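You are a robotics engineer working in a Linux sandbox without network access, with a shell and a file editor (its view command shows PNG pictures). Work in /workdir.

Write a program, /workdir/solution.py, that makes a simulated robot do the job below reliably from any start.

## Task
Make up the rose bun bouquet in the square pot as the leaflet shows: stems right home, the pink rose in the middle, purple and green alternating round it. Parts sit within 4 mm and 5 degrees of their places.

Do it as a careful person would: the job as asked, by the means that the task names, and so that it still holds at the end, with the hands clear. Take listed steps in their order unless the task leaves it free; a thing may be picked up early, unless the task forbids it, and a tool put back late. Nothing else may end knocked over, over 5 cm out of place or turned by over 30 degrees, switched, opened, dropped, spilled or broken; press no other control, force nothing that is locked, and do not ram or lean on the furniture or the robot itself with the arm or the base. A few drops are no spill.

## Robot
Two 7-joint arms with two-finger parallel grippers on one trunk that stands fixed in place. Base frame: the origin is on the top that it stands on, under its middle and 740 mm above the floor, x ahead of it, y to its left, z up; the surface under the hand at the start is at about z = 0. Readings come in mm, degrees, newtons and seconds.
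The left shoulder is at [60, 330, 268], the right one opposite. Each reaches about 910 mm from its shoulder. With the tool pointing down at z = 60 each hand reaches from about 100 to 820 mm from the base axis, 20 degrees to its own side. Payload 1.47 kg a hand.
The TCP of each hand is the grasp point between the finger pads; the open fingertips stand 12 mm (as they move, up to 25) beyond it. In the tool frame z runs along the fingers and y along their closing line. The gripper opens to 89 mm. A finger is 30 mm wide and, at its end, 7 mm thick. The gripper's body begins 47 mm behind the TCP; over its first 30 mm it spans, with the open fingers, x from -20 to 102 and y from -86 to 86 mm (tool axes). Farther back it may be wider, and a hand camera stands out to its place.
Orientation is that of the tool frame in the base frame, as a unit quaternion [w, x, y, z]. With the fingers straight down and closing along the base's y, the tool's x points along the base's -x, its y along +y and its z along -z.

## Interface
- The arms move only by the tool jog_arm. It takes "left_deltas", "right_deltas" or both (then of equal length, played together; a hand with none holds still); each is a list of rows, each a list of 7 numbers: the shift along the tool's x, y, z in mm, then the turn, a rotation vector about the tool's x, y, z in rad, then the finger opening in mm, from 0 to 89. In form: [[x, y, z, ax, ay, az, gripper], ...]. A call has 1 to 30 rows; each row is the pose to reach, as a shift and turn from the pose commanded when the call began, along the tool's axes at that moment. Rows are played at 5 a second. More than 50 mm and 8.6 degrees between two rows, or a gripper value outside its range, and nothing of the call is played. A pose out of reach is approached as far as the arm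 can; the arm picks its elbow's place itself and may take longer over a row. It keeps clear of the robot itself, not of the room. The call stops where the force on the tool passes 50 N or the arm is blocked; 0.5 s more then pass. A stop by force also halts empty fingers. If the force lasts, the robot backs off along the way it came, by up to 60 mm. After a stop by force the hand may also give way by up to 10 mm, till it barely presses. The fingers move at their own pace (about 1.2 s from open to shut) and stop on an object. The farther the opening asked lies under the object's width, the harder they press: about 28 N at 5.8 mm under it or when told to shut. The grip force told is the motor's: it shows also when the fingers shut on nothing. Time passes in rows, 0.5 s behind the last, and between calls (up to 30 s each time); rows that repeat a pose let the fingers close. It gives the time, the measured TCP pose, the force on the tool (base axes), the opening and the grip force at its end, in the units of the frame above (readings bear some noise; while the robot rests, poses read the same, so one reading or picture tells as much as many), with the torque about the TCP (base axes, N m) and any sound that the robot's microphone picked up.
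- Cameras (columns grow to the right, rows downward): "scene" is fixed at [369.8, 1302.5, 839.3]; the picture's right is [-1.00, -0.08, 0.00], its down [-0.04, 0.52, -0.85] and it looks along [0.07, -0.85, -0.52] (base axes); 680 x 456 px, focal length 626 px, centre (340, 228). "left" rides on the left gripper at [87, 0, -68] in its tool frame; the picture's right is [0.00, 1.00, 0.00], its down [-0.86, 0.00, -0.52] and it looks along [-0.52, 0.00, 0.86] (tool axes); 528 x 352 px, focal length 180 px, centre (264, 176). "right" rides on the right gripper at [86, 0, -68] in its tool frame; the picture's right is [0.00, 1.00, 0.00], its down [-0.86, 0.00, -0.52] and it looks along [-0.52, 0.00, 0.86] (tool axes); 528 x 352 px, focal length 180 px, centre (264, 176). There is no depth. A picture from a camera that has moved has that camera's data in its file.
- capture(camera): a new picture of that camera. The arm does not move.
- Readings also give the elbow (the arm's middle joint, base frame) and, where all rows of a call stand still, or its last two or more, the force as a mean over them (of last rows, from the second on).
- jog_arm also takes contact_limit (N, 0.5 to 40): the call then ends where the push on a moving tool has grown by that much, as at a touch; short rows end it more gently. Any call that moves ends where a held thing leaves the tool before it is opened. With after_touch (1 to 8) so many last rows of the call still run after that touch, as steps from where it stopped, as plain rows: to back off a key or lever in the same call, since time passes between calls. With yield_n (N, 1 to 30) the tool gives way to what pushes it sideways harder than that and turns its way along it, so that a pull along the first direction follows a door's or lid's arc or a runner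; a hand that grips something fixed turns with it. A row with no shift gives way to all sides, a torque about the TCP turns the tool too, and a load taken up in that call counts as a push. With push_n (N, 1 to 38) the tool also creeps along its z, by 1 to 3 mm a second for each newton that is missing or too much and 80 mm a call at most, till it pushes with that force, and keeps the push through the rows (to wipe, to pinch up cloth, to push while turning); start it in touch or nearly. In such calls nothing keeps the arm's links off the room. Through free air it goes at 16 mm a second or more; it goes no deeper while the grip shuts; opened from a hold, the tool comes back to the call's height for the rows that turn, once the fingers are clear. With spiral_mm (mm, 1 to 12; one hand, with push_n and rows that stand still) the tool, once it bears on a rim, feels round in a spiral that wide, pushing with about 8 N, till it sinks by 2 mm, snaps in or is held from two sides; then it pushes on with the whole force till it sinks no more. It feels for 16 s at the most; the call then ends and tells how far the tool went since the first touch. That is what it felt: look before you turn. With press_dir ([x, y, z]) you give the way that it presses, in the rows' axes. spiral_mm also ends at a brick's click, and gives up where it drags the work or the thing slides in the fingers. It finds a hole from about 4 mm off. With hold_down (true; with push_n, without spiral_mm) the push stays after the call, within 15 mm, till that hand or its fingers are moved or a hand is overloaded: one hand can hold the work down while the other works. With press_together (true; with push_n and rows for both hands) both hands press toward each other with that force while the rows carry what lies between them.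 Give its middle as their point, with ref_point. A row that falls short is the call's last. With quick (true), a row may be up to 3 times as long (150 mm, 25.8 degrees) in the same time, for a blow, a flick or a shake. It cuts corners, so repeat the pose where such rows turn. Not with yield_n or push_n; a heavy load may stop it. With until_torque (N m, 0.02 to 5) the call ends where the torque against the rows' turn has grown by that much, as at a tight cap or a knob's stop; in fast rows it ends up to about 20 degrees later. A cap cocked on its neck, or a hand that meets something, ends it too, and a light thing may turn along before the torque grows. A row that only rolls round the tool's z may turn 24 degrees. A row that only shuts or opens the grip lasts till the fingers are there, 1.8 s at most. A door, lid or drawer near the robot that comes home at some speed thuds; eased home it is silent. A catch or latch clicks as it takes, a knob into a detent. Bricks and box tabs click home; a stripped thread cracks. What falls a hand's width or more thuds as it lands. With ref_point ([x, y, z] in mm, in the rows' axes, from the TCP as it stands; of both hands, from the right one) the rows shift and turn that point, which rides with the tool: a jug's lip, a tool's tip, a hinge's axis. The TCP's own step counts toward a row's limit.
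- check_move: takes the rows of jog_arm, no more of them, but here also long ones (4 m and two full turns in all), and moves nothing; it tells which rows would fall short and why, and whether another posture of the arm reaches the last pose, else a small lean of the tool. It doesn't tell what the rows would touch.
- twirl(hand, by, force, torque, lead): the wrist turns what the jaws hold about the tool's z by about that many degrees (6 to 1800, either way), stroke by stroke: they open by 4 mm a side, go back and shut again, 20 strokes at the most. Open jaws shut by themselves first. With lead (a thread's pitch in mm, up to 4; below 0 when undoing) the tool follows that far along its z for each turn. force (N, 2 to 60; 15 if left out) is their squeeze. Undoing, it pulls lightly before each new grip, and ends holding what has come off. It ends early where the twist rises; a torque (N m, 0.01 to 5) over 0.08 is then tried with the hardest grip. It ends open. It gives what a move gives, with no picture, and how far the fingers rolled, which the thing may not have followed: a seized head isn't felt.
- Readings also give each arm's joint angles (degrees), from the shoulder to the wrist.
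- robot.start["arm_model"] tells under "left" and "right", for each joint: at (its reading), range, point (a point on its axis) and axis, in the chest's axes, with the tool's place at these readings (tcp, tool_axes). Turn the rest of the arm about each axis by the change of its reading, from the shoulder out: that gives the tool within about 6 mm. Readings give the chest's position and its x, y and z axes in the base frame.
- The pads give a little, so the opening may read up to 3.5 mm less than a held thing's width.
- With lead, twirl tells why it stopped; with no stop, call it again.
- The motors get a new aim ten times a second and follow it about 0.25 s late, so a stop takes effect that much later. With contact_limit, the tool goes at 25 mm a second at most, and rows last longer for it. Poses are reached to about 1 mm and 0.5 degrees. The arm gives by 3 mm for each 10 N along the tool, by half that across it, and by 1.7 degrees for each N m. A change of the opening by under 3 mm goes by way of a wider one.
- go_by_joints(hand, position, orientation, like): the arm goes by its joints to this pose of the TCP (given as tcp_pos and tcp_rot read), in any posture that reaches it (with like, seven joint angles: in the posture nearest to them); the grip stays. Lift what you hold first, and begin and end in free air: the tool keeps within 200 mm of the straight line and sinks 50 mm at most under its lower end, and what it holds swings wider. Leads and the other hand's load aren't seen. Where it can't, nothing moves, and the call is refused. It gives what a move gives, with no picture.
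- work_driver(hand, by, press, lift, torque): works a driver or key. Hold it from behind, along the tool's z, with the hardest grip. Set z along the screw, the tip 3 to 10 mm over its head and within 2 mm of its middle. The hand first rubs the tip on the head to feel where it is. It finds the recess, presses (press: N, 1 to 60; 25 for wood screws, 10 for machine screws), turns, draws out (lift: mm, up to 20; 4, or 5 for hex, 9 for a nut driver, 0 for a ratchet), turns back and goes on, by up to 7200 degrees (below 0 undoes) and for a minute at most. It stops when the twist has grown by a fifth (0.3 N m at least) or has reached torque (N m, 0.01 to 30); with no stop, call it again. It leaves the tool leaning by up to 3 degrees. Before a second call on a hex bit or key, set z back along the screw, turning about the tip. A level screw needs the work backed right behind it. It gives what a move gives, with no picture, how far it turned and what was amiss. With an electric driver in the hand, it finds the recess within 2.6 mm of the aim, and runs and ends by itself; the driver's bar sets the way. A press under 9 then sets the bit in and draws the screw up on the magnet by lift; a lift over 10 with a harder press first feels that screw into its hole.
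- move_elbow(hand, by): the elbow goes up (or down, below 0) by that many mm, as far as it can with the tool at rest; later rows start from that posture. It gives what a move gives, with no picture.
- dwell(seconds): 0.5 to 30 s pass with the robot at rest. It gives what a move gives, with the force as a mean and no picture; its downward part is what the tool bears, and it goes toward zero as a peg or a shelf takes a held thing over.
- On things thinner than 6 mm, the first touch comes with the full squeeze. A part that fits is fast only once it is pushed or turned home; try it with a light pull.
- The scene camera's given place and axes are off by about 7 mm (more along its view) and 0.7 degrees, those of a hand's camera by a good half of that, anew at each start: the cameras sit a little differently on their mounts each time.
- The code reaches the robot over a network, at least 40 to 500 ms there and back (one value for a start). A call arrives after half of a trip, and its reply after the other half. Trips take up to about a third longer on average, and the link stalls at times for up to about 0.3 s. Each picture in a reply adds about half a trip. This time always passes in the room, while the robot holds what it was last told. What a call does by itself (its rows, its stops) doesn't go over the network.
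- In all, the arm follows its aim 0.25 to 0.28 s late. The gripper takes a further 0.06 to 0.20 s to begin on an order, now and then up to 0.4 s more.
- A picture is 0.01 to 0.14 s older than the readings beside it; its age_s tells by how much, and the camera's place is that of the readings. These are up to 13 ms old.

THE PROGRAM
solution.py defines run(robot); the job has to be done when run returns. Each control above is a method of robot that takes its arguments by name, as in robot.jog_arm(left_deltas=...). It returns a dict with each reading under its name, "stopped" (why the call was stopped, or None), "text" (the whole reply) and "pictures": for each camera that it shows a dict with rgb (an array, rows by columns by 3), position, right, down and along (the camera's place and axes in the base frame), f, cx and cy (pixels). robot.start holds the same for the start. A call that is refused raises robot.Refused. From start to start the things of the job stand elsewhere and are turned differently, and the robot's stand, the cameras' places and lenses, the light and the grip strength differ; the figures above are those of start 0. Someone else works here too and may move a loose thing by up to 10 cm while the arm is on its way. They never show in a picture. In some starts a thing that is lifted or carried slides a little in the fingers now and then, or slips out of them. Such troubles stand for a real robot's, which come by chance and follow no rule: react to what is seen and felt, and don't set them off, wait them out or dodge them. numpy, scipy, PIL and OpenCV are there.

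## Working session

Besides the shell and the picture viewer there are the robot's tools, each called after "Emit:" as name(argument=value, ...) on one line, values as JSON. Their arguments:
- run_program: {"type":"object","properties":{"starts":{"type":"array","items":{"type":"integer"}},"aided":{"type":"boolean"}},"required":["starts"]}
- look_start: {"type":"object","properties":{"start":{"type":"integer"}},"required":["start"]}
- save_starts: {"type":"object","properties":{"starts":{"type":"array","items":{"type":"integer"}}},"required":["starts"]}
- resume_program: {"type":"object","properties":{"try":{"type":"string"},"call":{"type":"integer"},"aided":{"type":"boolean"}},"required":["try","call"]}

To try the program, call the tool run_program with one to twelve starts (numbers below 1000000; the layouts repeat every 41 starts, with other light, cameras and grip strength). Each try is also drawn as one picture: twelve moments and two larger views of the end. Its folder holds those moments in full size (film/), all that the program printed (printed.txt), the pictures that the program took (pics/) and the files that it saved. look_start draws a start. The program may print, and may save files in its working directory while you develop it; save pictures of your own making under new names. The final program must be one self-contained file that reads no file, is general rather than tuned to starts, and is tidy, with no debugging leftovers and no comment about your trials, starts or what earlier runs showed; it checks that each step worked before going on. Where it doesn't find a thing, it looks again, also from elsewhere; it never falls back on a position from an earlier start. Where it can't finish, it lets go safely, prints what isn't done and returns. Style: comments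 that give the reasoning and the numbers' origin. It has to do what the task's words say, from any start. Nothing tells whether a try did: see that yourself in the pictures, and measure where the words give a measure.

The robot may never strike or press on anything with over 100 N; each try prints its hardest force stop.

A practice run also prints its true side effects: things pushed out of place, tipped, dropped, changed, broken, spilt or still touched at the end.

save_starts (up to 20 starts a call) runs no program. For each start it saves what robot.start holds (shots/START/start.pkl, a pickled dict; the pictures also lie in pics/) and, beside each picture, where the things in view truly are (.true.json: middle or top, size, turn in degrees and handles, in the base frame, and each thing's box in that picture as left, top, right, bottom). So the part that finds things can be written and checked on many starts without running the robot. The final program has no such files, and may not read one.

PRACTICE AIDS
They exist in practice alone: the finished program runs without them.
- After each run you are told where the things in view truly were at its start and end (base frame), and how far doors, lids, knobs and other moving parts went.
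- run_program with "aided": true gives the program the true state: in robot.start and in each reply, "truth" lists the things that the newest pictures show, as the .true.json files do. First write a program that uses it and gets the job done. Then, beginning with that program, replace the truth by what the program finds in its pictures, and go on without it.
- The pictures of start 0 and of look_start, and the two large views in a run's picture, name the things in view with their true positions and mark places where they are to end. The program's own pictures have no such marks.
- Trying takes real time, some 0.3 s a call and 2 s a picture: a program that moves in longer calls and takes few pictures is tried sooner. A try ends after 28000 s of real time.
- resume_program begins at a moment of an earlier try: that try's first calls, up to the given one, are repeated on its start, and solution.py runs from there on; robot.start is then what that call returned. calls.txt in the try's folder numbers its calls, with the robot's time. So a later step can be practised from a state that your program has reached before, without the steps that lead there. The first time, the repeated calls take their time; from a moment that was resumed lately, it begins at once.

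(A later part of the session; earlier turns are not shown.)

```bash
cd /workdir && cat src/d_arm.py src/h_hand.py
```

```text
# ------------------------------------------------------------------ the robot's body
# Sizes come from the data sheet and from pictures of one arm taken by the other.

OPEN = 89.0
MOST_LEAN = 50 * DEG  # further back than this, go_by_joints swings the elbow aside of its own accord
CAMERA = pose([86.5, 0, -67.5],
              Rotation.from_matrix(np.array([[0, 1, 0], [-0.856, 0, -0.517],
                                             [-0.517, 0, 0.856]]).T).as_matrix())

# The mast between the arms: foot, plate, leaning pole, head.
MAST = [Cylinder(pose(), 0, 75, 55), Box(pose([-20, 0, 85]), (95, 34, 20)),
        rod([-5, 0, 100], [-150, 0, 720], 24), Box(pose([-110, 0, 820]), (130, 90, 130))]
MAST_BALLS = np.vstack([chain([0, 0, 35], [0, 0, 60], 2, 55), chain([50, 0, 88], [-90, 0, 88], 5, 32),
                        chain([-5, 0, 100], [-150, 0, 720], 20, 26)])

# Balls on the left arm's links 1 to 6 with all joints at zero, from its foot; the right arm is
# its mirror image.
LINK_BALLS = [
    [(0, -10, 268, 62)],
    [(0, -82, 268, 56), (0, -85, 330, 50), (0, -72, 392, 54), (0, -8, 405, 58)],
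    [(3, 0, 470, 54), (30, 0, 525, 56), (52, -10, 561, 58)],
    [(52, 75, 561, 56), (20, 75, 615, 52), (-15, 62, 660, 54), (-25, 0, 675, 58)],
    [(-25, 0, 745, 52), (-25, 30, 800, 48), (-25, 62, 850, 44), (-25, 62, 904, 50)],
    [(-25, 0, 904, 52), (-65, 0, 893, 50), (-101, 0, 890, 52), (-101, 0, 945, 45)]]


def hand_balls(width):
    """The gripper at this opening, in its tool frame."""
    tip, inner = finger_tip(width), width / 2
    joint = np.array([inner + 10, tip - 46])
    knee = np.array([np.interp(width, [0, 50, OPEN], [46, 67, 80]),
                     np.interp(width, [0, 50, OPEN], [-42, -52, -67])])
    side = [(x, inner + 3.6, tip - back, 3.8) for x in (-12, -4, 4, 12)
            for back in (3.5, 11, 19, 27, 35)]
    side += [(x, inner + 7, tip, 0) for x in (-15, 15)] + [(x, inner, tip, 0) for x in (-15, 15)]
    side += [(x, inner + 9, tip - back, 5.5) for x in (-4, 4) for back in (16, 26, 36)]
    side += [(x, *joint, 10) for x in (-7, 7)] + [(0, *knee, 11), (0, *(joint + knee) / 2, 11)]
    side += [(x, y, -63, 18) for x in (-7, 18) for y in (12, 37)]
    side += [(2, 23, -90, 34), (0, 18, -125, 39), (0, 42, -163, 13)]
    middle = [(0, 0, -165, 42), (-44, 0, -90, 22), (-44, 0, -110, 22),
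              (94, 0, -82, 22), (70, 0, -101, 12), (50, 0, -114, 12)]
    return np.vstack([side, np.multiply(side, [1, -1, 1, 1]), middle])


class Arm:
    """Kinematics of one arm from the model in robot.start; all methods take stacks."""

    def __init__(self, start, hand):
        model, chest = start["arm_model"][hand], np.array(start["chest position"], float)
        self.low, self.high = np.radians(model["range"]).T
        self.points, self.axes = np.array(model["point"]) + chest, unit(model["axis"])
        self.tool = pose(model["tcp"] + chest,
                         Rotation.from_matrix(np.transpose(model["tool_axes"])).as_matrix())
        # Restate the model with all joints at zero, where LINK_BALLS are given.
        links = self.links(-np.radians([model["at"]]))[0]
        self.points = np.array([carry(T, p) for T, p in zip(links, self.points)])
        self.axes = np.array([T[:3, :3] @ a for T, a in zip(links, self.axes)])
        self.tool = links[6] @ self.tool
        self.foot = self.points[0] * [1, 1, 0]
        self.link_balls = [np.multiply(b, [1, np.sign(self.foot[1]), 1, 1]) + np.r_[self.foot, 0]
                           for b in LINK_BALLS]
        self.column = [Cylinder(pose(self.foot), 0, 250, 52), Cylinder(pose(self.foot), 0, 22, 68),
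                       Box(pose(self.foot + [-75, 0, 35]), (35, 35, 35))]
        self.column_balls = chain(self.foot + 20 * UP, self.foot + 230 * UP, 7, 52)
        # A table of elbow-up postures gives the numerical solver its first guesses.
        rng = np.random.default_rng(0)
        q = rng.uniform(self.low + 0.15, self.high - 0.15, (80000, 7))
        q[:, 1], q[:, 2] = rng.uniform(-1.3, 1.6, len(q)), rng.normal(0, 0.3, len(q))
        T = np.concatenate([self.forward(batch) for batch in np.split(q, 40)])
        useful = (T[:, 2, 3] > -50) & (T[:, 2, 3] < 600) & (T[:, 2, 2] < 0.5)
        self.guesses, self.guess_tree = q[useful], cKDTree(self.key(T[useful]))

    @staticmethod
    def key(T):
        return np.c_[T[:, :3, 3] - 200 * T[:, :3, 2], 200 * T[:, :3, 2], 120 * T[:, :3, 0]]

    def links(self, q):
        """(n, 7, 4, 4): how each link has moved from the model's posture."""
        T, out = np.eye(4), []
        for i, (axis, point) in enumerate(zip(self.axes, self.points)):
            K = np.cross(np.eye(3), axis)
            s, c = np.sin(q[:, i, None, None]), np.cos(q[:, i, None, None])
            R = np.eye(3) + s * K + (1 - c) * (K @ K)
            T = T @ pose(point - R @ point, R)
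            out.append(T)
        return np.stack(out, 1)

    def forward(self, q):
        return self.links(np.atleast_2d(q))[:, 6] @ self.tool

    def track(self, T, q, rounds=12):
        """Postures near q that reach the poses T, and which of them do."""
        q = np.array(q, float)
        live = np.arange(len(q))
        error = np.zeros(len(q))
        for k in range(rounds + 1):
            links = self.links(q[live])
            now = links[:, 6] @ self.tool
            # 300 mm of shift weigh as much as a radian of turn.
            e = np.c_[(T[live, :3, 3] - now[:, :3, 3]) / 300,
                      turn_of(T[live, :3, :3] @ now[:, :3, :3].swapaxes(1, 2))]
            error[live] = np.linalg.norm(e, axis=1)
            go_on = error[live] > 5e-4
            if k == rounds or not go_on.any():
                break
            live, links, now, e = live[go_on], links[go_on], now[go_on], e[go_on]
            axes = (links[..., :3, :3] @ self.axes[..., None])[..., 0]
            points = (links[..., :3, :3] @ self.points[..., None])[..., 0] + links[..., :3, 3]
            Jt = np.concatenate([np.cross(axes, now[:, None, :3, 3] - points) / 300, axes], 2)
            # A joint near its limit is left to rest; the spare seventh joint takes over.
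            ease = np.clip(self.margins(q[live]) / 0.3, 0.05, 1)[..., None]
            step = (ease * Jt @ np.linalg.solve(Jt.swapaxes(1, 2) @ (ease * Jt) + 0.001 * np.eye(6),
                                                e[..., None]))[..., 0]
            step *= np.minimum(1, 0.5 / np.abs(step).max(1))[:, None]
            q[live] = np.clip(q[live] + step, self.low + 0.07, self.high - 0.07)
        return q, error < 2e-3

    def margins(self, q):
        return np.minimum(q - self.low, self.high - q)

    def postures(self, T, tries=3):
        """Postures that reach the poses T: (index of the pose, posture) for each one found."""
        index = np.repeat(np.arange(len(T)), tries)
        if not len(T):
            return index, np.zeros((0, 7))
        nearest = self.guess_tree.query(self.key(T), tries)[1].ravel()
        q, ok = self.track(T[index], self.guesses[nearest], 18)
        return index[ok], q[ok]

    def in_reach(self, T):
        """A cheap test: the wrist's axis lies 247 mm behind the TCP, within 725 of the shoulder."""
        return dist(T[:, :3, 3] - 247 * T[:, :3, 2], self.points[0]) < 724

    def awkwardness(self, q):
        """Cost of a posture: turned or leant back, elbow aside, a joint near its limit, arm stretched, wrist flipped."""
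        tight = np.maximum(0.3 - self.margins(q), 0)
        return (5 * np.maximum(np.abs(q[:, 0]) - 1.6, 0) + 2 * np.maximum(np.abs(q[:, 2]) - 0.3, 0)
                + 20 * np.maximum(-q[:, 1] - 0.85 * MOST_LEAN, 0) + 8 * tight.sum(1)
                + 3 * np.maximum(0.9 - q[:, 3], 0) + 3 * np.clip(0.45 - q[:, 5], 0, 0.8))

    def balls(self, q):
        """(n, m, 4) balls of the links, from the shoulder out."""
        links = self.links(np.atleast_2d(q))
        return np.concatenate([carry_balls(links[:, i], b)
                               for i, b in enumerate(self.link_balls)], 1)

    def own_clearance(self, links, hand):
        """Of the hand (balls) and the forearm from this arm's own column and upper arm."""
        a, b = hand[..., :3], links[:, :8, :3]
        squares = (a ** 2).sum(2)[:, :, None] - 2 * a @ b.swapaxes(1, 2) + (b ** 2).sum(2)[:, None]
        gaps = np.sqrt(squares.clip(0)) - hand[:, :, None, 3] - links[:, None, :8, 3]
        return np.minimum(clearance(np.concatenate([links[:, 12:], hand], 1), self.column), gaps.min((1, 2)))


# ------------------------------------------------------------------ moving

# About how far each joint carries the arm's outer parts in a radian, in units of 500 mm; ways are
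# checked every 0.03 of these, which is less than the room that is kept round the hand.
SWEEP, CHECK_STEP = np.array([1.3, 1.3, 1, 1, 0.5, 0.5, 0.25]), 0.03


def passable(a, b, free):
    q = np.linspace(a, b, 3 + int(dist(a * SWEEP, b * SWEEP) / CHECK_STEP))[1:-1]
    return free(q[len(q) // 8::6]).all() and free(q).all()


def grow_trees(ends, aims, free, rounds=70, steps=12):
    """A chain of postures between the ends, or None.

    A tree grows from each end, toward random postures and toward the other tree, till they meet.
    """
    nodes, parents = [end[None] for end in ends], [[-1], [-1]]

    def branch(side, k):
        return [] if k < 0 else [nodes[side][k]] + branch(side, parents[side][k])

    for count, side in product(range(rounds), (0, 1)):
        tree, other = cKDTree(nodes[side] * SWEEP), nodes[1 - side]
        # Of the other tree's newest nodes, those that are nearest.
        newest = np.arange(len(other))[-20:]
        joins = newest[np.argsort(tree.query(other[newest] * SWEEP)[0])[:4]]
        goals = np.vstack([other[joins], aims(16, min(0.3 + 0.03 * count, 1.2))])
        far, start = tree.query(goals * SWEEP)
        share = np.minimum(np.outer(CHECK_STEP / np.maximum(far, 1e-6), np.arange(1, steps + 1)), 1)
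        q = nodes[side][start, None] + share[..., None] * (goals - nodes[side][start])[:, None]
        got = np.cumprod(free(q.reshape(-1, 7)).reshape(-1, steps), 1).sum(1)
        for k, join in enumerate(joins):
            if got[k] == steps and passable(q[k, -1], goals[k], free):
                way = branch(side, start[k])[::-1] + branch(1 - side, join)
                return way[::-1] if side else way
        grown = np.flatnonzero(got > 1)
        nodes[side] = np.vstack([nodes[side], q[grown, got[grown] - 1]])
        parents[side] += list(start[grown])
    return None


class Hand:
    """One arm with its gripper and camera."""

    def __init__(self, robot, name, room):
        self.robot, self.name, self.room = robot, name, room
        self.arm = Arm(robot.start, name)
        self.camera = Camera(robot.start["pictures"][name], robot.start[name + "_tcp_pos"])
        self.other = None
        self.part = self.grasp = None  # what it holds, and how
        self.bias = np.eye(4)  # the pose that this part seems to have, in the frame of the one that it has
        self.shunned = []  # postures that it failed to get to
        self.mishaps = []  # places where it failed to take a part
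        self.read(robot.start)
        self.opening = min(self.width, OPEN)

    def read(self, reply):
        w, x, y, z = reply[self.name + "_tcp_rot"]
        self.T = pose(reply[self.name + "_tcp_pos"], Rotation.from_quat([x, y, z, w]).as_matrix())
        self.q = np.radians(reply[self.name + "_joint angles"])
        self.width = reply[self.name + "_width"]
        self.pressing = reply[self.name + "_finger_force"] > 3
        if self.part:
            self.part.T = self.T @ inverse(self.grasp.T)

    @property
    def load(self):
        """Balls of what it holds, in the tool frame."""
        return carry_balls(inverse(self.grasp.T), self.part.balls) if self.part else np.zeros((0, 4))

    def grips(self, grasp):
        """Whether the fingers bear on something as wide as that grasp takes."""
        return self.pressing and abs(self.width - grasp.width) < 3.5

    def look(self):
        picture = self.robot.capture(camera=self.name)["pictures"][self.name]
        body = [self.arm.balls(self.q)[0, :14], self.other.shape(self.other.q), MAST_BALLS,
                self.arm.column_balls, self.other.arm.column_balls]
        return View(picture, self.camera, self.foreground(), np.vstack(body))

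    def blank_view(self):
        """A view that tells what this camera can see past its own fingers and their load."""
        return View(self.robot.start["pictures"][self.name], self.camera, self.foreground())

    def foreground(self):
        load = [carry(inverse(self.grasp.T), piece) for piece in self.part.shape] if self.part else []
        return hand_outline(self.width) + load

    def balls(self):
        return np.vstack([hand_balls(self.width), self.load])

    def shape(self, q):
        """The larger balls of this arm and its hand in a posture."""
        hand = hand_balls(OPEN)
        hand = np.vstack([hand[hand[:, 3] > 6], [(0, y, -5, 22) for y in (-48, 48)]])
        return np.vstack([self.arm.balls(q)[0], carry_balls(self.arm.forward(q)[0], hand)])

    def body(self):
        """This arm as obstacles for the other."""
        return self.arm.column + [Balls(self.shape(self.q) + [0, 0, 0, 12])]

    def shoulder(self):
        """What of this arm cannot make way for the other."""
        return self.arm.column + [Cylinder(pose(self.arm.foot), 205, 450, 105)]

    def link_clearance(self, q, balls, solids):
        """For postures q: how clear the links are of the solids, and the hand (balls) of its own arm."""
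        links, hand = self.arm.balls(q), carry_balls(self.arm.forward(q), balls)
        return np.minimum(clearance(links, solids), self.arm.own_clearance(links, hand))

    def clearances(self, q, balls, solids):
        """For postures q: the clearance of the hand (balls), and that of the links."""
        return clearance(carry_balls(self.arm.forward(q), balls), solids), self.link_clearance(q, balls, solids)

    def obstacles(self, *but):
        return self.room.solids(self.part, *but) + self.other.body()

    def cost(self, q):
        """How little the arm likes postures: those that are awkward, far off, have failed, or tip a heavy load."""
        failed = sum(np.abs(q - bad).max(1) < 0.3 for bad in self.shunned)
        return (self.arm.awkwardness(q) + 0.03 * np.abs(q - self.q).sum(1) + 6 * failed
                + 30 * np.maximum(self.load_tilt(q) - 10 * DEG, 0))

    def load_tilt(self, q):
        """How far a heavy load is tipped in these postures."""
        if self.part and self.part.heavy:
            return angle_between((self.arm.forward(q) @ inverse(self.grasp.T))[:, :3, 2], UP)
        return np.zeros(len(q))

    def righted(self, q):
        """Postures near q in which the load hangs plumb."""
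        T = self.arm.forward(q)
        load = frame(UP, (T @ inverse(self.grasp.T))[:, :3, 0])
        return self.arm.track(pose(T[:, :3, 3], load @ self.grasp.T[:3, :3]), q)[0]

    def jog(self, poses, opening=None, **options):
        """Play the poses as rows. Returns why the call was stopped, or None."""
        if opening is not None:
            self.opening = float(np.clip(opening, 0, OPEN))
        steps = inverse(self.T) @ np.array(poses)
        rows = np.c_[steps[:, :3, 3], turn_of(steps[:, :3, :3]), np.full(len(steps), self.opening)]
        try:
            reply = self.robot.jog_arm(**{self.name + "_deltas": rows.tolist()}, **options)
        except self.robot.Refused as refusal:
            raise Trouble(f"a move of the {self.name} hand was refused: {refusal}")
        self.read(reply)
        return reply["stopped"]

    def line(self, goal, step=25.0, **options):
        """Go straight to the pose. Returns why the call was stopped, or None."""
        start = self.T
        shift, spin = goal[:3, 3] - start[:3, 3], turn_of(goal[:3, :3] @ start[:3, :3].T)
        n = int(np.clip(np.ceil(max(np.linalg.norm(shift) / step, np.linalg.norm(spin) / 0.1)), 1, 30))
        share = np.arange(1, n + 1)[:, None] / n
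        return self.jog(pose(start[:3, 3] + share * shift, turn(share * spin) @ start[:3, :3]), **options)

    def reach(self, goal, step=25.0, **options):
        """Go straight to the pose, and make sure of being there."""
        stopped = self.line(goal, step, **options)
        miss = inverse(goal) @ self.T
        if stopped or np.linalg.norm(miss[:3, 3]) > 5 or np.linalg.norm(turn_of(miss[:3, :3])) > 2.5 * DEG:
            raise Trouble(f"the {self.name} hand fell short ({stopped or 'out of reach'})")

    def grip(self, opening):
        """Move the fingers and wait for them."""
        self.jog([self.T] * 2, opening)

    def press(self, direction, force, **options):
        """Creep that way till the push has that force."""
        self.jog([self.T] * 10, push_n=force, press_dir=(direction @ self.T[:3, :3]).tolist(), **options)

    def free_test(self, ends, solids):
        """A function that tells which postures may be passed through on the way between the two ends."""
        balls = self.balls()
        tips = self.arm.forward(ends)[:, :3, 3]
        # What the arm seems to touch at either end is reckoned apart, or that would excuse other touches.
        body = np.concatenate([self.arm.balls(ends), carry_balls(self.arm.forward(ends), balls)], 1)
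        touched = [solid for solid in solids if clearance(body, [solid]).min() < 3]
        groups = [[solid] for solid in touched] + [[solid for solid in solids if solid not in touched]]

        def room(q, T):
            links, hand = self.arm.balls(q), carry_balls(T, balls)
            return (np.array([clearance(hand, group, 26) for group in groups]),
                    np.array([clearance(links, group, 26) for group in groups] + [self.arm.own_clearance(links, hand)]))

        hand_room, link_room = (gaps[:, None] for gaps in room(ends, self.arm.forward(ends)))
        most_tilt = max(self.load_tilt(ends).max() + 5 * DEG, 22 * DEG)

        def free(q):
            # 25 mm round the hand and 10 round the links, but no more than the ends have while near them.
            T = self.arm.forward(q)
            hand, links = room(q, T)
            away = dist(T[:, None, :3, 3], tips) + 60 * np.abs(q[:, None] - ends).max(2)
            return ((hand > np.minimum((hand_room - 1.5 + 0.12 * away).min(2), 25)).all(0)
                    & (links > np.minimum((link_room - 3 + 0.03 * away).min(2), 10)).all(0)
                    & (self.load_tilt(q) < most_tilt))

        return free

    def route(self, goal, solids):
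        """Postures that lead to the goal by straight moves of the joints, clear of the solids."""
        ends = np.array([self.q, goal])
        free = self.free_test(ends, solids)

        def aims(count, spread):
            # Near the straight way at first. Leaning back lifts the hand and draws it in.
            q = ends[0] + rng.uniform(-0.2, 1.2, (count, 1)).clip(0, 1) * (ends[1] - ends[0])
            q += spread * rng.normal(size=q.shape) * [1, 0.8, 0.5, 0.8, 1, 1, 1]
            q[:, 1] = np.maximum(q[:, 1] - spread * rng.uniform(0, 1, count), -MOST_LEAN)
            q = self.righted(q) if self.part and self.part.heavy else q
            return np.clip(q, self.arm.low + 0.12, self.arm.high - 0.12)

        rng = self.room.rng
        way = ends if passable(*ends, free) else grow_trees(ends, aims, free)
        if way is None:
            raise Hitch(f"no free way for the {self.name} arm")
        # Cut the corners, from either end.
        for _ in range(2):
            kept = [way[0]]
            while len(way) > 1:
                way = way[next((k for k in range(len(way) - 1, 1, -1) if passable(way[0], way[k], free)), 1):]
                kept.append(way[0])
            way = kept[::-1]
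        return way[1:]

    def legs(self, a, b):
        """Split a move of the joints till each leg keeps well within go_by_joints' bounds."""
        tips = self.arm.forward(np.linspace(a, b, 13))[:, :3, 3]
        if (dist(tips, np.linspace(tips[0], tips[-1], 13)).max() < 110
                and tips[:, 2].min() > min(tips[0, 2], tips[-1, 2]) - 30):
            return [b]
        return self.legs(a, (a + b) / 2) + self.legs((a + b) / 2, b)

    def go(self, goal):
        """Bring the arm into the posture by a free way."""
        if np.abs(goal - self.q).max() < 0.3 * DEG:
            return
        try:
            for _ in range(4):
                way = self.route(goal, self.obstacles())
                legs = [leg for a, b in zip([self.q, *way], way) for leg in self.legs(a, b)]
                # The robot has the last word on its elbow; where that ends up elsewhere, the way is planned anew.
                for leg in legs[:-1]:
                    self.swing(leg)
                    if np.ptp(self.arm.balls(np.array([leg, self.q])), axis=0).max() > 20:
                        break
                else:
                    return self.swing(goal)
            raise Hitch(f"the {self.name} arm does not keep to its way")
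        except Hitch:
            self.shunned.append(goal)
            raise

    def swing(self, q, halvings=3):
        """One straight move of the joints; one that is refused as a whole often passes in parts."""
        T = self.arm.forward(q)[0]
        x, y, z, w = Rotation.from_matrix(T[:3, :3]).as_quat().tolist()
        try:
            reply = self.robot.go_by_joints(hand=self.name, position=T[:3, 3].tolist(),
                                            orientation=[w, x, y, z], like=np.degrees(q).tolist())
        except self.robot.Refused as refusal:
            if not halvings:
                raise Hitch(f"a move of the {self.name} arm was refused: {refusal}")
            self.swing((self.q + q) / 2, halvings - 1)
            return self.swing(q, halvings - 1)
        self.read(reply)
        if reply["stopped"]:
            raise Trouble(f"the {self.name} arm was stopped: {reply['stopped']}")

    def go_to_best(self, q, cost):
        """Go to the cheapest of the postures that is clear and can be got to; tells which, or None."""
        if not len(q):
            return None
        hand, links = self.clearances(q, self.balls(), self.obstacles())
        clear = np.flatnonzero((hand > 25) & (links > 15))
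        for k in clear[np.argsort(cost[clear])][:4]:
            try:
                self.go(q[k])
                return k
            except Hitch:
                continue
        return None
```

```bash
cd /workdir && cat src/j_room.py src/k_plan.py
```

```text
# ------------------------------------------------------------------ looking

class Room:
    """What is known of the surroundings, and the looking that finds it out."""

    def __init__(self, robot):
        self.hands = [Hand(robot, name, self) for name in HANDS]
        self.hands[0].other, self.hands[1].other = self.hands[::-1]
        self.feet = np.array([hand.arm.foot for hand in self.hands])
        self.rng = np.random.default_rng(0)
        self.corners, self.walls, self.stock, self.views = None, [], None, []

    def solids(self, *but):
        # Till they are found, things may stand anywhere; the tallest, a plant, is 300 mm high.
        things = self.stock.solids(*but) if self.stock else [Blanket(300, self.feet)]
        return [TABLE] + MAST + self.walls + things

    def survey(self):
        """Find all things from high up; where one is missing, look from more places."""
        first = self.stock is None
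        for hand in self.hands:
            self.rise(hand)
        self.views = self.first_look() if first else []
        for more in (10 if first else 14, 8, 8):
            self.stock = None
            self.look_round(more)
            if first:
                calibrate(self.views)
                self.corners, self.walls = find_table(self.views, self.feet)
            self.stock = Stock(self.views, self.corners, self.feet)
            if not self.stock.missing():
                return

    def rise(self, hand):
        """Bring the empty hand up over everything, straight up as far as that way is free."""
        T = shifted(hand.T, np.outer(np.arange(0, max(400 - hand.T[2, 3], 1), 15), UP))
        q, free = hand.arm.track(T, np.tile(hand.q, (len(T), 1)))
        if self.stock:
            gap = np.minimum(*hand.clearances(q, hand.balls(), hand.obstacles()))
            free &= gap > min(gap[0] - 2, 10)
        steps = np.cumprod(free).sum()
        if steps > 1:
            hand.line(T[steps - 1], 30)
        if self.stock and hand.T[2, 3] < 350:
            self.make_way(hand, [])
        hand.grip(OPEN)

    def first_look(self):
        """Turn each wrist round: that shows the table and the walls, with the arms still."""
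        views = []
        for hand in self.hands:
            for roll in np.radians([135, 45, -45, -135]) * (1 if hand.q[6] > 0 else -1):
                with suppress(Hitch):
                    hand.go(np.r_[hand.q[:6], roll])
                    views.append(hand.look())
        self.corners, self.walls = find_table(views, self.feet)
        return views

    def high_postures(self, hand, spots):
        """Poses and postures with the fingers pointing down, high over the spots."""
        n = len(spots)
        T = pose(spots + UP * self.rng.uniform(355, 420, (n, 1)),
                 frame(np.tile(-UP, (n, 1)), heading(self.rng.uniform(0, 2 * np.pi, n))))
        T = T[hand.arm.in_reach(T)]
        index, q = hand.arm.postures(T, 1)
        return T[index], q

    def look_round(self, more):
        """Add views from high up, each where it shows most of what has been seen least."""
        cells = plan_grid(self.corners.min(0), self.corners.max(0), 50).reshape(-1, 3)
        cells = cells[on_table(self.corners, cells, 10) & (dist(cells[:, None], self.feet).min(1) < 900)]

        def worth(view, points):
            return view.sees(points) * np.minimum(1, (520 / dist(points, view.eye)) ** 4)

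        stations = {}
        for hand in self.hands:
            view = hand.blank_view()
            T, q = self.high_postures(hand, self.rng.choice(cells, 300))
            stations[hand] = q, np.array([worth(view, carry(view.tool @ back, cells)) for back in inverse(T)])
        for _ in range(more):
            cover = sum((worth(view, cells) for view in self.views), np.zeros(len(cells)))
            # Each camera needs seven views or so to be calibrated.
            gain = {hand: shows @ np.exp(-cover / 1.5) / (1 + hand.cost(q) / 3)
                    * (1 + (sum(view.camera is hand.camera for view in self.views) < 7))
                    for hand, (q, shows) in stations.items()}
            for hand in sorted(self.hands, key=lambda hand: -gain[hand].max()):
                k = hand.go_to_best(stations[hand][0], -gain[hand])
                if k is not None:
                    self.views.append(hand.look())
                    stations[hand][1][k] = 0
                    break

    def make_way(self, hand, places):
        """Take this arm up, and out of the way that the other needs to work at the places."""
        shoulder = hand.other.arm.foot + 450 * UP
        lanes = [np.linspace(place + 350 * UP, end, 8) for place in places for end in (place, shoulder)]
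        lanes = [Balls(np.c_[lane, np.zeros(len(lane))]) for lane in lanes]

        def crowding(q):
            balls = np.array([hand.shape(posture) for posture in q])
            return (330 - clearance(balls[:, 8:], lanes, 330)) / 30

        n = 150
        spots = hand.arm.foot + heading(self.rng.uniform(0, 2 * np.pi, n)) * self.rng.uniform(300, 480, (n, 1))
        q = self.high_postures(hand, spots)[1]
        cost = crowding(q) + hand.cost(q)
        if hand.T[2, 3] < 350 or crowding([hand.q])[0] > 1.5:
            hand.go_to_best(q, cost)

    def free_hand(self, part):
        """The hand that is best placed to look at the part; the other makes way for it."""
        hand = min(self.hands, key=lambda hand: dist(hand.T[:3, 3], part.centre)
                   + 3 * max(dist(hand.arm.foot, part.centre) - 650, 0))
        self.make_way(hand.other, [part.centre])
        return hand

    def view_of(self, hand, part, earlier=()):
        """A close picture in which the part is in plain sight, from another side than the earlier ones."""
        n, marks, view = 500, carry(part.T, part.marks), hand.blank_view()
        aim = marks.mean(0)
        R = frame(-UP + self.rng.normal(0, 0.4, (n, 3)) * (1, 1, 0), heading(self.rng.uniform(0, 2 * np.pi, n)))
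        # The part is to appear in the middle of the picture's upper half, which the fingers leave free.
        ray = np.c_[self.rng.uniform(-0.6, 0.6, n), self.rng.uniform(-0.55, 0, n), np.ones(n)]
        far = self.rng.uniform(170, 330, n)
        T = pose(aim - (R @ carry(CAMERA, unit(ray) * far[:, None])[..., None])[..., 0], R)
        keep = hand.arm.in_reach(T) & (clearance(carry_balls(T, hand.balls()), hand.obstacles()) > 27)
        index, q = hand.arm.postures(T[keep], 1)
        T, far = T[keep][index], far[keep][index]
        eyes = carry(T, CAMERA[:3, 3])
        rays = marks[:, None] + unit(eyes[:, None] - marks)[:, :, None] * np.geomspace(8, 160, 8)[:, None]
        rays = np.concatenate([rays, 0 * rays[..., :1]], 3).reshape(-1, 8, 4)
        seen = (clearance(rays, self.solids(part, hand.part), 1) > 0).reshape(-1, len(marks))
        seen &= view.sees(carry(view.tool @ inverse(T), marks))
        cost = 8 * (1 - seen.mean(1)) + far / 80 + 0.5 * hand.cost(q) + 0.1 * np.abs(q - hand.q).sum(1)
        if isinstance(part, Pot):  # at a slant it is seen against the glare on the wood, or other white things
            cost += 15 * np.maximum(angle_between(eyes - aim, UP) - 25 * DEG, 0)
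        for other in earlier:
            cost += 4 * np.maximum(1 - angle_between(eyes - aim, other.eye - aim) / (55 * DEG), 0)
        if hand.go_to_best(q, cost) is None:
            raise Hitch(f"the {hand.name} hand cannot get a look at the {part.name}")
        return hand.look()

    def two_views(self, hand, part, earlier=()):
        """The earlier close pictures of a part, and two more."""
        views = list(earlier)
        for _ in range(2):
            views.append(self.view_of(hand, part, views))
        return views

    def seek(self, part, views):
        """Fit a part to close pictures. From afar its direction may have been misjudged, so others are tried."""
        stock = self.stock
        standing = isinstance(part, (Pot, Holder)) and part.tilt < 2 * DEG
        result = stock.fit(part, views, SLIDING if standing else ANY_WAY)
        if isinstance(part, Stem) and part.seat is None and result.share < 0.75:
            guesses = [result.T] + stalk_guesses(views, carry(part.T, 106 * UP), STEM_LENGTH,
                                                 stock.pieces(part), stock.rack)
            return max((stock.fit(part, views, ANY_WAY, T=T) for T in guesses), key=lambda r: r.seen * r.share)
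        if isinstance(part, Rose) and len(views) > 2:
            turned = np.vstack([[np.eye(4)], Rose.tumbles]) @ pose(-part.middle * UP)
            others = (stock.fit(part, views, ANY_WAY, reaches=(5, 3, 2), T=T)
                      for T in pose(part.moved_to(result.T).centre) @ turned)
            # Most roses stand, so a fallen one has to fit clearly better.
            return max([result, *others], key=lambda r: r.share + 0.06 * (r.T[2, 2] > 0.8))
        return result

    def measure(self, part, views):
        """Correct a part's pose from close pictures."""
        result = self.seek(part, views)
        if result.share < GOOD_SHARE + 0.1 * part.roughness:
            self.stock.keep_off(part)
            raise Trouble(f"the {part.name} is not where it was")
        self.stock.put_at(part, result.T)

    def study(self, hand, part):
        """Measure a part's pose, and those of its loose neighbours, from close pictures."""
        views = self.two_views(hand, part)
        share = self.seek(part, views).share
        # Two more views settle a doubt. A rose that stands upright in the open shows nine tenths of its outline.
        if (part.tilt > 35 * DEG or share < 0.87) if isinstance(part, Rose) else abs(share - GOOD_SHARE) < 0.15:
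            with suppress(Hitch):
                views = self.two_views(hand, part, views)
        self.measure(part, views)
        for other in self.stock.parts:
            if other not in (part, hand.part) and other.seat is None and dist(other.centre, part.centre) < 130:
                result = self.stock.fit(other, views, SLIDING)
                if result.share > 0.6 and result.seen > 130:
                    self.stock.put_at(other, result.T)

    def has_moved(self, part, view):
        """Whether one picture shows that the part has left its place; None if it shows too little of it.

        The bouquet moves as one, so any of its smooth parts that is seen in place vouches for it.
        """
        witnesses = [part] if part.seat is None else [
            other for other in self.stock.parts if other.seat is not None and not other.roughness]
        moved = None
        for witness in witnesses:
            result = self.stock.fit(witness, [view], SLIDING)
            if result.seen >= 40:
                # One picture alone may be 2.5 mm off.
                shift = dist(witness.moved_to(result.T).centre, witness.centre)
                moved = bool(result.share < GOOD_SHARE or shift > 4 + witness.roughness)
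                if not moved:
                    break
        return moved

# ------------------------------------------------------------------ planning a transfer

APPROACH, LIFT, RETREAT = 70.0, 90.0, 60.0

# A straight way in and out again: the tool's pose at contact, the fingers' opening when they are
# off the part, the posture in which the way in begins, and the shift that leads out.
Stroke = namedtuple("Stroke", "cost hand grasp T opening q way_out")
NO_STROKE = Stroke(np.inf, *[None] * 6)


def cheapest(strokes):
    return min(strokes, key=lambda stroke: stroke.cost, default=NO_STROKE)


def best_stroke(hand, grasp, T, opening, legs, solids):
    """The best of the tool poses T, each with its straight legs (shift, balls, balls at its far end)."""
    gap = np.where(hand.arm.in_reach(T), FAR, 0)
    for shift, balls, far_balls in legs:
        for share in (0, 0.12, 0.3, 0.5, 0.75, 1):
            live = gap > 2
            at = carry_balls(shifted(T, share * shift)[live], far_balls if share > 0.7 else balls)
            # The far end is where free moves begin, and those are less exact.
            gap[live] = np.minimum(gap[live], clearance(at, solids, 15) - 5 * share ** 2)
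    index, q = hand.arm.postures(T[gap > 2])
    if not len(q):
        return NO_STROKE
    index = np.flatnonzero(gap > 2)[index]
    ends, worst = [], 0
    for shift, balls, _ in legs:
        at = q
        for share in (0, 0.5, 1):
            at, reached = hand.arm.track(shifted(T, share * shift)[index], at)
            link_gap = hand.link_clearance(at, balls, solids)
            cost = hand.cost(at) + 30 / np.maximum(link_gap, 1)
            worst = np.maximum(worst, np.where(reached & (link_gap > 8), cost, np.inf))
        ends.append(at)
    # Gaps beyond 8 mm are well over what the pictures and the arm can be off by.
    cost = worst + 12 / np.minimum(gap[index], 8)
    k = cost.argmin()
    if cost[k] == np.inf:
        return NO_STROKE
    return Stroke(cost[k], hand, grasp, T[index[k]], opening, ends[0][k],
                  np.broadcast_to(legs[1][0], (len(T), 3))[index[k]])


def plan_pick(hand, part, grasp, solids):
    """Come in along the fingers, shut them, and lift: straight up, or from under something, back as well."""
    T = part.T @ part.symmetry @ grasp.T
    back = -T[:, :3, 2]
    held = hand_balls(grasp.width)
    loaded = np.vstack([held, carry_balls(inverse(grasp.T), part.balls)])
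    if part.tilt < 35 * DEG:  # it may stand in a hole or a cup
        ways = [(18, part.T[:3, 2], 0), (9, part.T[:3, 2], 1.5)] + [(9, back, 2)] * isinstance(part, Rose)
    else:
        ways = [(18, UP, 0), (9, UP, 1.5), (9, back, 2)]
    for play, way_out, cost in ways:
        wide = hand_balls(grasp.width + play)
        stroke = best_stroke(hand, grasp, T, grasp.width + play,
                             [(APPROACH * back, wide, wide), (LIFT * way_out, held, loaded)], solids)
        if stroke.hand:
            cost += 2 * sum(dist(place, part.centre) < 30 for place in hand.mishaps)
            return stroke._replace(cost=stroke.cost + cost + grasp.cost)
    return NO_STROKE


def plan_put(hand, part, grasp, goal, way_in, solids):
    """Bring the part to the goal from way_in beside it, open a little, and draw back along the fingers."""
    T = goal @ part.symmetry @ grasp.T
    held, wide = hand_balls(grasp.width), hand_balls(grasp.width + 9)
    loaded = np.vstack([held, carry_balls(inverse(grasp.T), part.balls)])
    legs = [(way_in, held, loaded), (-RETREAT * T[:, :3, 2], wide, wide)]
    return best_stroke(hand, grasp, T, grasp.width + 9, legs, solids)


# A place in the bouquet: the part that takes the new one up, and the new one's pose in its frame.
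Place = namedtuple("Place", "base offset")
# What to do with a part: pick it so, then fit it to the place or (rest not None) lay it down so.
Plan = namedtuple("Plan", "cost part pick place rest")
NO_PLAN = Plan(np.inf, *[None] * 4)


def plan_fit(hand, part, grasp, place, solids):
    goal = place.base.T @ place.offset @ pose(part.spare * UP)
    return plan_put(hand, part, grasp, goal, part.entry * goal[:3, 2], solids)


def plan_lay(hand, part, grasp, rest, solids, short=5.0):
    """Laying down ends by touch, so the plan may stop short by that much."""
    return plan_put(hand, part, grasp, shifted(rest, short * UP), LIFT * UP, solids)


def resting_poses(room, part):
    """Poses in which the part could be laid down in the open."""
    spots = room.stock.free_spots(part, 40 if isinstance(part, Rose) else 85)
    spots = spots[np.abs(dist(spots[:, None], room.feet).min(1) - 420) < 220]
    for k in range(200 * bool(len(spots))):
        spot = spots[int(len(spots) * room.rng.uniform() ** 3)]
        yield pose(spot, turn(UP * room.rng.uniform(0, 2 * np.pi))) @ part.rests[k // 50 % len(part.rests)]


def plan_relay(room, part, picks, fits, solids):
    """Lay the part down so that it can be picked again for one of the fits (strokes), by either hand.

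    Failing that, it is laid anywhere in the open, from where a second such move will do it.
    """
    plans, makeshift = [], NO_PLAN
    for rest in resting_poses(room, part):
        second = min(fit.cost + plan_pick(fit.hand, part.moved_to(rest), fit.grasp, solids(fit.hand, part)).cost
                     for fit in fits)
        for pick in picks * bool(second < np.inf or not makeshift.part):
            put = plan_lay(pick.hand, part, pick.grasp, rest, solids(pick.hand, part))
            if put.hand:
                plan = Plan(pick.cost + put.cost + min(second, 40), part, pick, None, rest)
                if second < np.inf:
                    plans.append(plan)
                else:
                    makeshift = plan
                break
        if len(plans) >= 6:
            break
    return min(plans, key=lambda plan: plan.cost, default=makeshift)


def plan_transfer(room, parts, places, hands, solids):
    """The next thing to do toward getting one of the parts into one of the places.

    The hardest place goes first, while there is a choice of parts for it.
    """
    fits = [[plan_fit(hand, parts[0], grasp, place, solids(hand, *parts)) for hand in room.hands
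             for grasp in parts[0].grasps if grasp.exact] for place in places]
    place, fits = max(zip(places, fits), key=lambda pair: np.nan_to_num(cheapest(pair[1]).cost, posinf=0))
    fits = sorted((fit for fit in fits if fit.cost < np.inf), key=lambda fit: fit.cost + fit.grasp.cost)
    direct = [Plan(pick.cost + fit.cost, part, pick, place, None)
              for part in parts if not isinstance(part, Rose) or room.stock.stands_flat(part)
              for fit in fits if fit.hand in hands
              for pick in [plan_pick(fit.hand, part, fit.grasp, solids(fit.hand, part))] if pick.hand]
    best = min(direct, key=lambda plan: plan.cost, default=NO_PLAN)
    # A transfer without any difficulty costs about 5.
    if best.cost < 12 or not fits:
        return best
    picks = {part: sorted((plan_pick(hand, part, grasp, solids(hand, part)) for hand in hands
                           for grasp in part.grasps), key=lambda pick: pick.cost) for part in parts}
    for part in sorted(parts, key=lambda part: picks[part][0].cost):
        relay = plan_relay(room, part, [pick for pick in picks[part][:5] if pick.cost < np.inf],
                           fits[:3], solids) if picks[part][0].cost < np.inf else NO_PLAN
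        if relay.cost < best.cost + 3:
            return relay._replace(place=place)
    return best
```

```bash
cd /workdir && cat src/m_job.py
```

```text
# ------------------------------------------------------------------ the job

# The task allows 4 mm; the pictures measure to about 1 mm.
TOLERANCE = 3.0
MOST_SETBACKS, MOST_IN_A_ROW, MOST_TRANSFERS = 30, 12, 70


class Job:
    def __init__(self, robot):
        self.room = Room(robot)

    @property
    def stock(self):
        return self.room.stock

    def next_step(self):
        """The leaflet's first step that is not done: the name of the part wanted, and its places."""
        stock = self.stock
        if not stock.begun:
            return "holder", [Place(pot, IN_POT) for pot in stock.named("pot")]
        stems = [stock.taken(seat) for seat in STEM_SEATS]
        if not all(stems):
            return "stem", [Place(stock.holder, seat) for seat, stem in zip(STEM_SEATS, stems) if not stem]
        roses = [stock.taken(seat @ IN_CUP) for seat in STEM_SEATS]
        for colour in ("green", "purple"):
            # Colours alternate: the next cup must not have this one, nor the opposite cup the other.
            places = [Place(stems[k], IN_CUP) for k in range(4) if not roses[k] and all(
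                (rose.colour == colour) == ((k - i) % 2 == 0) for i, rose in enumerate(roses) if rose)]
            if places:
                return colour + " rose", places
        return None if stock.taken(ON_TOP) else ("pink rose", [Place(stock.holder, ON_TOP)])

    def transfer(self, name, places):
        """Fit one such part, or lay one out so that it can be fitted next."""
        room = self.room
        parts = [part for part in self.stock.named(name) if part.seat is None]
        if not parts or not places:
            raise Trouble(f"the {name if places else 'pot'} is not to be found")
        # One that sits badly in its place is put right before anything else.
        for part, place in product(parts, places):
            if dist(part.centre, carry(place.base.T @ place.offset, part.middle * UP)) < 35:
                parts, places = [part], [place]
                break
        # For the first choice the other arm counts as out of the way, but for its shoulder.
        plan = plan_transfer(room, parts, places, room.hands,
                             lambda hand, *but: room.solids(*but) + hand.other.shoulder())
        if not plan.part:
            # From afar, a part may seem more hemmed in than it is.
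            for part in parts:
                room.study(room.free_hand(part), part)
            raise Hitch(f"there is no way to get a {name} into its place")
        hand, part, base = plan.pick.hand, plan.part, plan.place.base
        room.make_way(hand.other, [part.centre, base.centre] + ([] if plan.rest is None else [plan.rest[:3, 3]]))
        hand.mishaps.append(part.centre)  # till it has the part
        hand.grip(OPEN)
        if isinstance(base, Pot):
            room.study(hand, base)
        room.study(hand, part)
        plan = plan_transfer(room, [part], [plan.place], [hand], lambda h, *but: (
            h.obstacles(*but) if h is hand else room.solids(*but) + hand.shoulder()))
        if not plan.part:
            raise Hitch(f"seen from close by, the {hand.name} hand cannot take the {name}")
        self.pick(part, plan.pick)
        hand.mishaps.pop()
        if plan.rest is None:
            self.fit(hand, plan.place)
        else:
            self.lay_down(hand, plan.rest)

    def pick(self, part, stroke):
        hand = stroke.hand
        hand.grip(stroke.opening)
        hand.go(stroke.q)
        entry = hand.T
        try:
            # Someone may move it up to the last moment, so it is looked at before and after the way in.
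            if self.room.has_moved(part, hand.look()):
                raise Hitch(f"the {part.name} has shifted")
            hand.reach(stroke.T, 5, contact_limit=8)
            if self.room.has_moved(part, hand.look()):
                raise Hitch(f"the {part.name} has shifted")
            hand.grip(stroke.grasp.width - part.squeeze)
            if not hand.grips(stroke.grasp):
                raise Trouble(f"the fingers shut to {hand.width:.0f} mm, which is not the {part.name}")
        except Trouble:
            hand.shunned.append(stroke.q)
            hand.grip(stroke.opening)
            hand.line(entry)
            raise
        # The fingers have centred it between them.
        off = carry(inverse(hand.T), stroke.T[:3, 3])[1]
        hand.part, hand.grasp = part, stroke.grasp._replace(T=inverse(part.T) @ hand.T @ pose([0, off, 0]))
        hand.bias = np.eye(4)
        if part.roughness:
            # The turn of its petals makes it seem up to 5 mm off; that is noted before it can slide.
            view = hand.look()
            hand.bias = hand.grasp.T @ inverse(view.tool) @ self.fit_load(hand, view)[1].T
        hand.reach(shifted(hand.T, stroke.way_out), 12)
        self.watch_load(hand)

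    def fit_load(self, hand, view):
        """The pose in which the held part should appear in the hand's own picture, and the fit to that picture."""
        T = view.tool @ inverse(hand.grasp.T) @ hand.bias
        # Nothing comes between the camera and what the fingers hold.
        bare = View(view.picture, view.camera)
        # A long part may have swung round the line between the fingertips.
        tips, fits = view.tool @ pose((finger_tip(hand.width) - 8) * UP), []
        for swing in [0] if hand.part.roughness else sorted(range(-60, 61, 10), key=abs):
            start = tips @ pose(R=turn([0, swing * DEG, 0])) @ inverse(tips) @ T
            fits.append(self.stock.fit(hand.part, [bare], IN_FINGERS, view.tool[:3, :3], T=start, held=True))
            if fits[-1].share > 0.7:
                break
        return T, max(fits, key=lambda result: result.seen * result.share ** 2)

    def watch_load(self, hand, least=0.0):
        """Take a picture, and see in it how the part lies in the fingers now. Returns the view.

        A shift, or a swing of its lower end, by less than least (mm) is put down to the picture.
        """
        part, view = hand.part, hand.look()
        expected, result = self.fit_load(hand, view)
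        if not hand.grips(hand.grasp) or result.share < GOOD_SHARE:
            raise Trouble(f"the {part.name} has slipped")
        shift = max(dist(part.moved_to(result.T).centre, part.moved_to(expected).centre),
                    part.middle * angle_between(result.T[:3, 2], expected[:3, 2]))
        if shift > max(least, 1.6 * part.roughness):
            part.T = result.T @ inverse(hand.bias)
            hand.grasp = hand.grasp._replace(T=inverse(part.T) @ view.tool)
        return view

    def stroke_to(self, hand, place):
        stroke = plan_fit(hand, hand.part, hand.grasp, place, hand.obstacles())
        if not stroke.hand:
            raise Hitch(f"as it is held, the {hand.part.name} cannot be fitted")
        return stroke

    def fit(self, hand, place):
        """Put the held part into its place, right home."""
        room, stock, part = self.room, self.stock, hand.part
        root = stock.holder if stock.begun else place.base
        # Stop high over the place first, to see that the pot still stands there.
        q = self.stroke_to(hand, place).q
        heights = np.array([120, 80, 40])
        q, reached = hand.arm.track(shifted(hand.arm.forward(q), np.outer(heights, UP)), np.tile(q, (3, 1)))
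        hand.go_to_best(q[reached], -heights[reached])
        in_doubt = room.has_moved(root, self.watch_load(hand)) is not False
        for go in range(3):
            was = root.centre
            if in_doubt:
                room.study(hand, root)
            # One picture may raise a false alarm; it is not heeded again once two have shown that nothing moved.
            if self.insert(hand, place, root if go == 0 or dist(was, root.centre) > TOLERANCE else None):
                break
            in_doubt = True
        else:
            raise Trouble(f"the {part.name} does not go into its place")
        self.let_go(hand)
        part.checked = False
        if isinstance(part, Holder):
            part.T = root.T @ place.offset
            stock.seat(part, np.eye(4))
            stock.seat(root, inverse(IN_POT))
        else:
            stock.seat(part, place.base.seat @ place.offset)

    def insert(self, hand, place, watched):
        """One go at the place, given up if the watched part is seen to have moved.

        Tells whether the held part is home; if not, it has been drawn back.
        """
        part, stroke = hand.part, self.stroke_to(hand, place)
        hand.go(stroke.q)
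        # The part's turn about its own axis stays as planned while the rest is corrected.
        seat = stroke.T @ inverse(stroke.grasp.T) @ pose(-part.spare * UP)
        # How far the part is from the camera is known least well, so a miss is most likely this way.
        across = unit(np.cross(stroke.T[:3, 1], seat[:3, 2]))

        def over(height, aside=0.0):
            return shifted(seat @ pose(height * UP) @ hand.grasp.T, aside * across)

        def short():
            if not hand.grips(hand.grasp):
                raise Trouble(f"the {part.name} has slipped")
            return carry(inverse(seat), part.T[:3, 3])[2]

        home = False
        try:
            if hand.line(over(part.depth + 12), 5, contact_limit=6):
                return False
            view = self.watch_load(hand, 2.5)
            if watched and self.room.has_moved(watched, view):
                return False
            for aside in (0, 3, -3):
                hand.reach(over(part.depth + 6, aside))
                if not hand.line(over(-8, aside), 3, contact_limit=4):
                    return False
                if short() < max(part.depth - 8, part.spare + 1):
                    break
                hand.reach(over(part.depth + 6, aside))
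            else:
                return False
            if isinstance(part, Stem) or short() > part.spare + 2:
                hand.press(-seat[:3, 2], part.push)
            home = -6 < short() < part.spare + 5
            return home
        finally:
            if not home:
                hand.line(over(part.entry), 12)

    def let_go(self, hand):
        opening, hand.part = hand.width + 9, None
        hand.grip(opening)
        hand.line(hand.T @ pose(-RETREAT * UP), 12)

    def lay_down(self, hand, rest=None):
        """Lay the held part down in that pose, or else wherever there is room."""
        part = hand.part

        def strokes(rests, short):
            found = (plan_lay(hand, part, hand.grasp, rest, hand.obstacles(), short) for rest in rests)
            return (stroke for stroke in found if stroke.hand)

        # If the fingers reach lower than the part, they touch down first and it drops the last bit.
        for short in (5, 15, 30):
            stroke = cheapest(strokes([] if rest is None else [rest], short))
            if not stroke.hand:
                self.room.make_way(hand.other, [part.centre])
                stroke = cheapest(islice(strokes(resting_poses(self.room, part), short), 6))
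            if stroke.hand:
                break
        else:
            raise Hitch(f"there is no room to lay the {part.name} down")
        hand.go(stroke.q)
        with suppress(Trouble):
            self.watch_load(hand)
        rest = shifted(stroke.T @ inverse(stroke.grasp.T), -short * UP)
        hand.line(shifted(rest @ hand.grasp.T, -6 * UP), 4, contact_limit=4)
        if not hand.grips(hand.grasp):
            raise Trouble(f"the {part.name} has slipped")
        self.let_go(hand)
        self.stock.put_at(part, rest)

    def inspect(self):
        """See from close by that each fitted part sits in its place; one that does not counts as loose."""
        room, stock = self.room, self.stock
        # A stem that bears a rose is judged by the rose, and the pot by the holder.
        fitted = [part for part in stock.parts if part.seat is not None and not isinstance(part, Pot)
                  and not (isinstance(part, Stem) and stock.taken(part.seat @ IN_CUP))]

        def misplaced(part, result):
            # A rose that is down in its cup is held to its place by the wall, with 2.5 mm of play,
            # and its petals make it seem up to 2.5 mm further off.
            off = carry(inverse(part.T), part.moved_to(result.T).centre) - part.middle * UP
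            return (result.share < GOOD_SHARE or abs(off[2]) > TOLERANCE + part.roughness
                    or np.hypot(*off[:2]) > TOLERANCE + 2 * part.roughness or result.T[:3, 2] @ part.T[:3, 2] < 0.99)

        for _ in range(len(fitted)):
            part = next((part for part in fitted if not part.checked), None)
            if not part:
                return
            hand = room.free_hand(part)
            # What looks amiss from two sides is looked at from two more before it is believed.
            views = []
            for _ in range(2):
                views = room.two_views(hand, part, views)
                room.measure(stock.holder, views)
                result = stock.fit(part, views, ANY_WAY)
                if not misplaced(part, result):
                    break
            else:
                result = room.seek(part, views)
                if result.share < GOOD_SHARE:
                    raise Trouble(f"the {part.name} is not in its place")
                stock.unseat(part, result.T)
                raise Hitch(f"the {part.name} does not sit right")
            part.checked = True
            # Whatever else looks disturbed in these pictures gets a look of its own.
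            for other in fitted:
                if other is not part:
                    result = stock.fit(other, views, ANY_WAY)
                    if result.seen > 100:
                        other.checked = not misplaced(other, result)

    def free_hands(self):
        """Lay down what is still held; what has slipped out has to be found again."""
        for hand in self.room.hands:
            if hand.part:
                hand.grip(hand.opening)
                if hand.grips(hand.grasp):
                    self.lay_down(hand)
                else:
                    self.stock.parts.remove(hand.part)
                    hand.part = None
                    raise Trouble(f"the {hand.name} hand has lost its load")

    def work(self):
        """Do the leaflet's steps till all are done, or the setbacks are too many."""
        stale, setbacks, in_a_row = True, 0, 0
        for _ in range(MOST_TRANSFERS):
            try:
                self.free_hands()
                if stale:
                    self.room.survey()
                    stale = False
                self.inspect()
                step = self.next_step()
                if not step:
                    return True
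                self.transfer(*step)
                in_a_row = 0
            except (Trouble, ValueError, IndexError) as trouble:
                # The last two come from pictures that show nothing to compute with.
                print(f"Setback: {trouble}.")
                setbacks, in_a_row = setbacks + 1, in_a_row + 1
                stale |= not isinstance(trouble, Hitch) or in_a_row % 3 == 0
                if setbacks == MOST_SETBACKS or in_a_row == MOST_IN_A_ROW:
                    break
        return False

    def leave(self):
        """Let go of everything and take the hands up."""
        for hand in self.room.hands:
            with suppress(Trouble):
                if hand.part and hand.grips(hand.grasp):
                    with suppress(Trouble):
                        self.lay_down(hand)
                if hand.part:
                    # There is no better place than right under the hand.
                    hand.line(shifted(hand.T, -hand.T[2, 3] * UP), contact_limit=4)
                    self.let_go(hand)
                self.room.rise(hand)

    def open_points(self):
        """The parts that have not been seen to sit in their places."""
        parts = self.stock.parts if self.stock else []
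        left = {name: count - sum(part.name == name and part.seat is not None for part in parts)
                for name, count in KIT.items() if name != "pot"}
        return [f"{count} x {name}" for name, count in left.items() if count] or ["the last inspection"]


def run(robot):
    job = Job(robot)
    done = job.work()
    job.leave()
    print("The bouquet is made up." if done else "Not done: " + ", ".join(job.open_points()) + ".")
```

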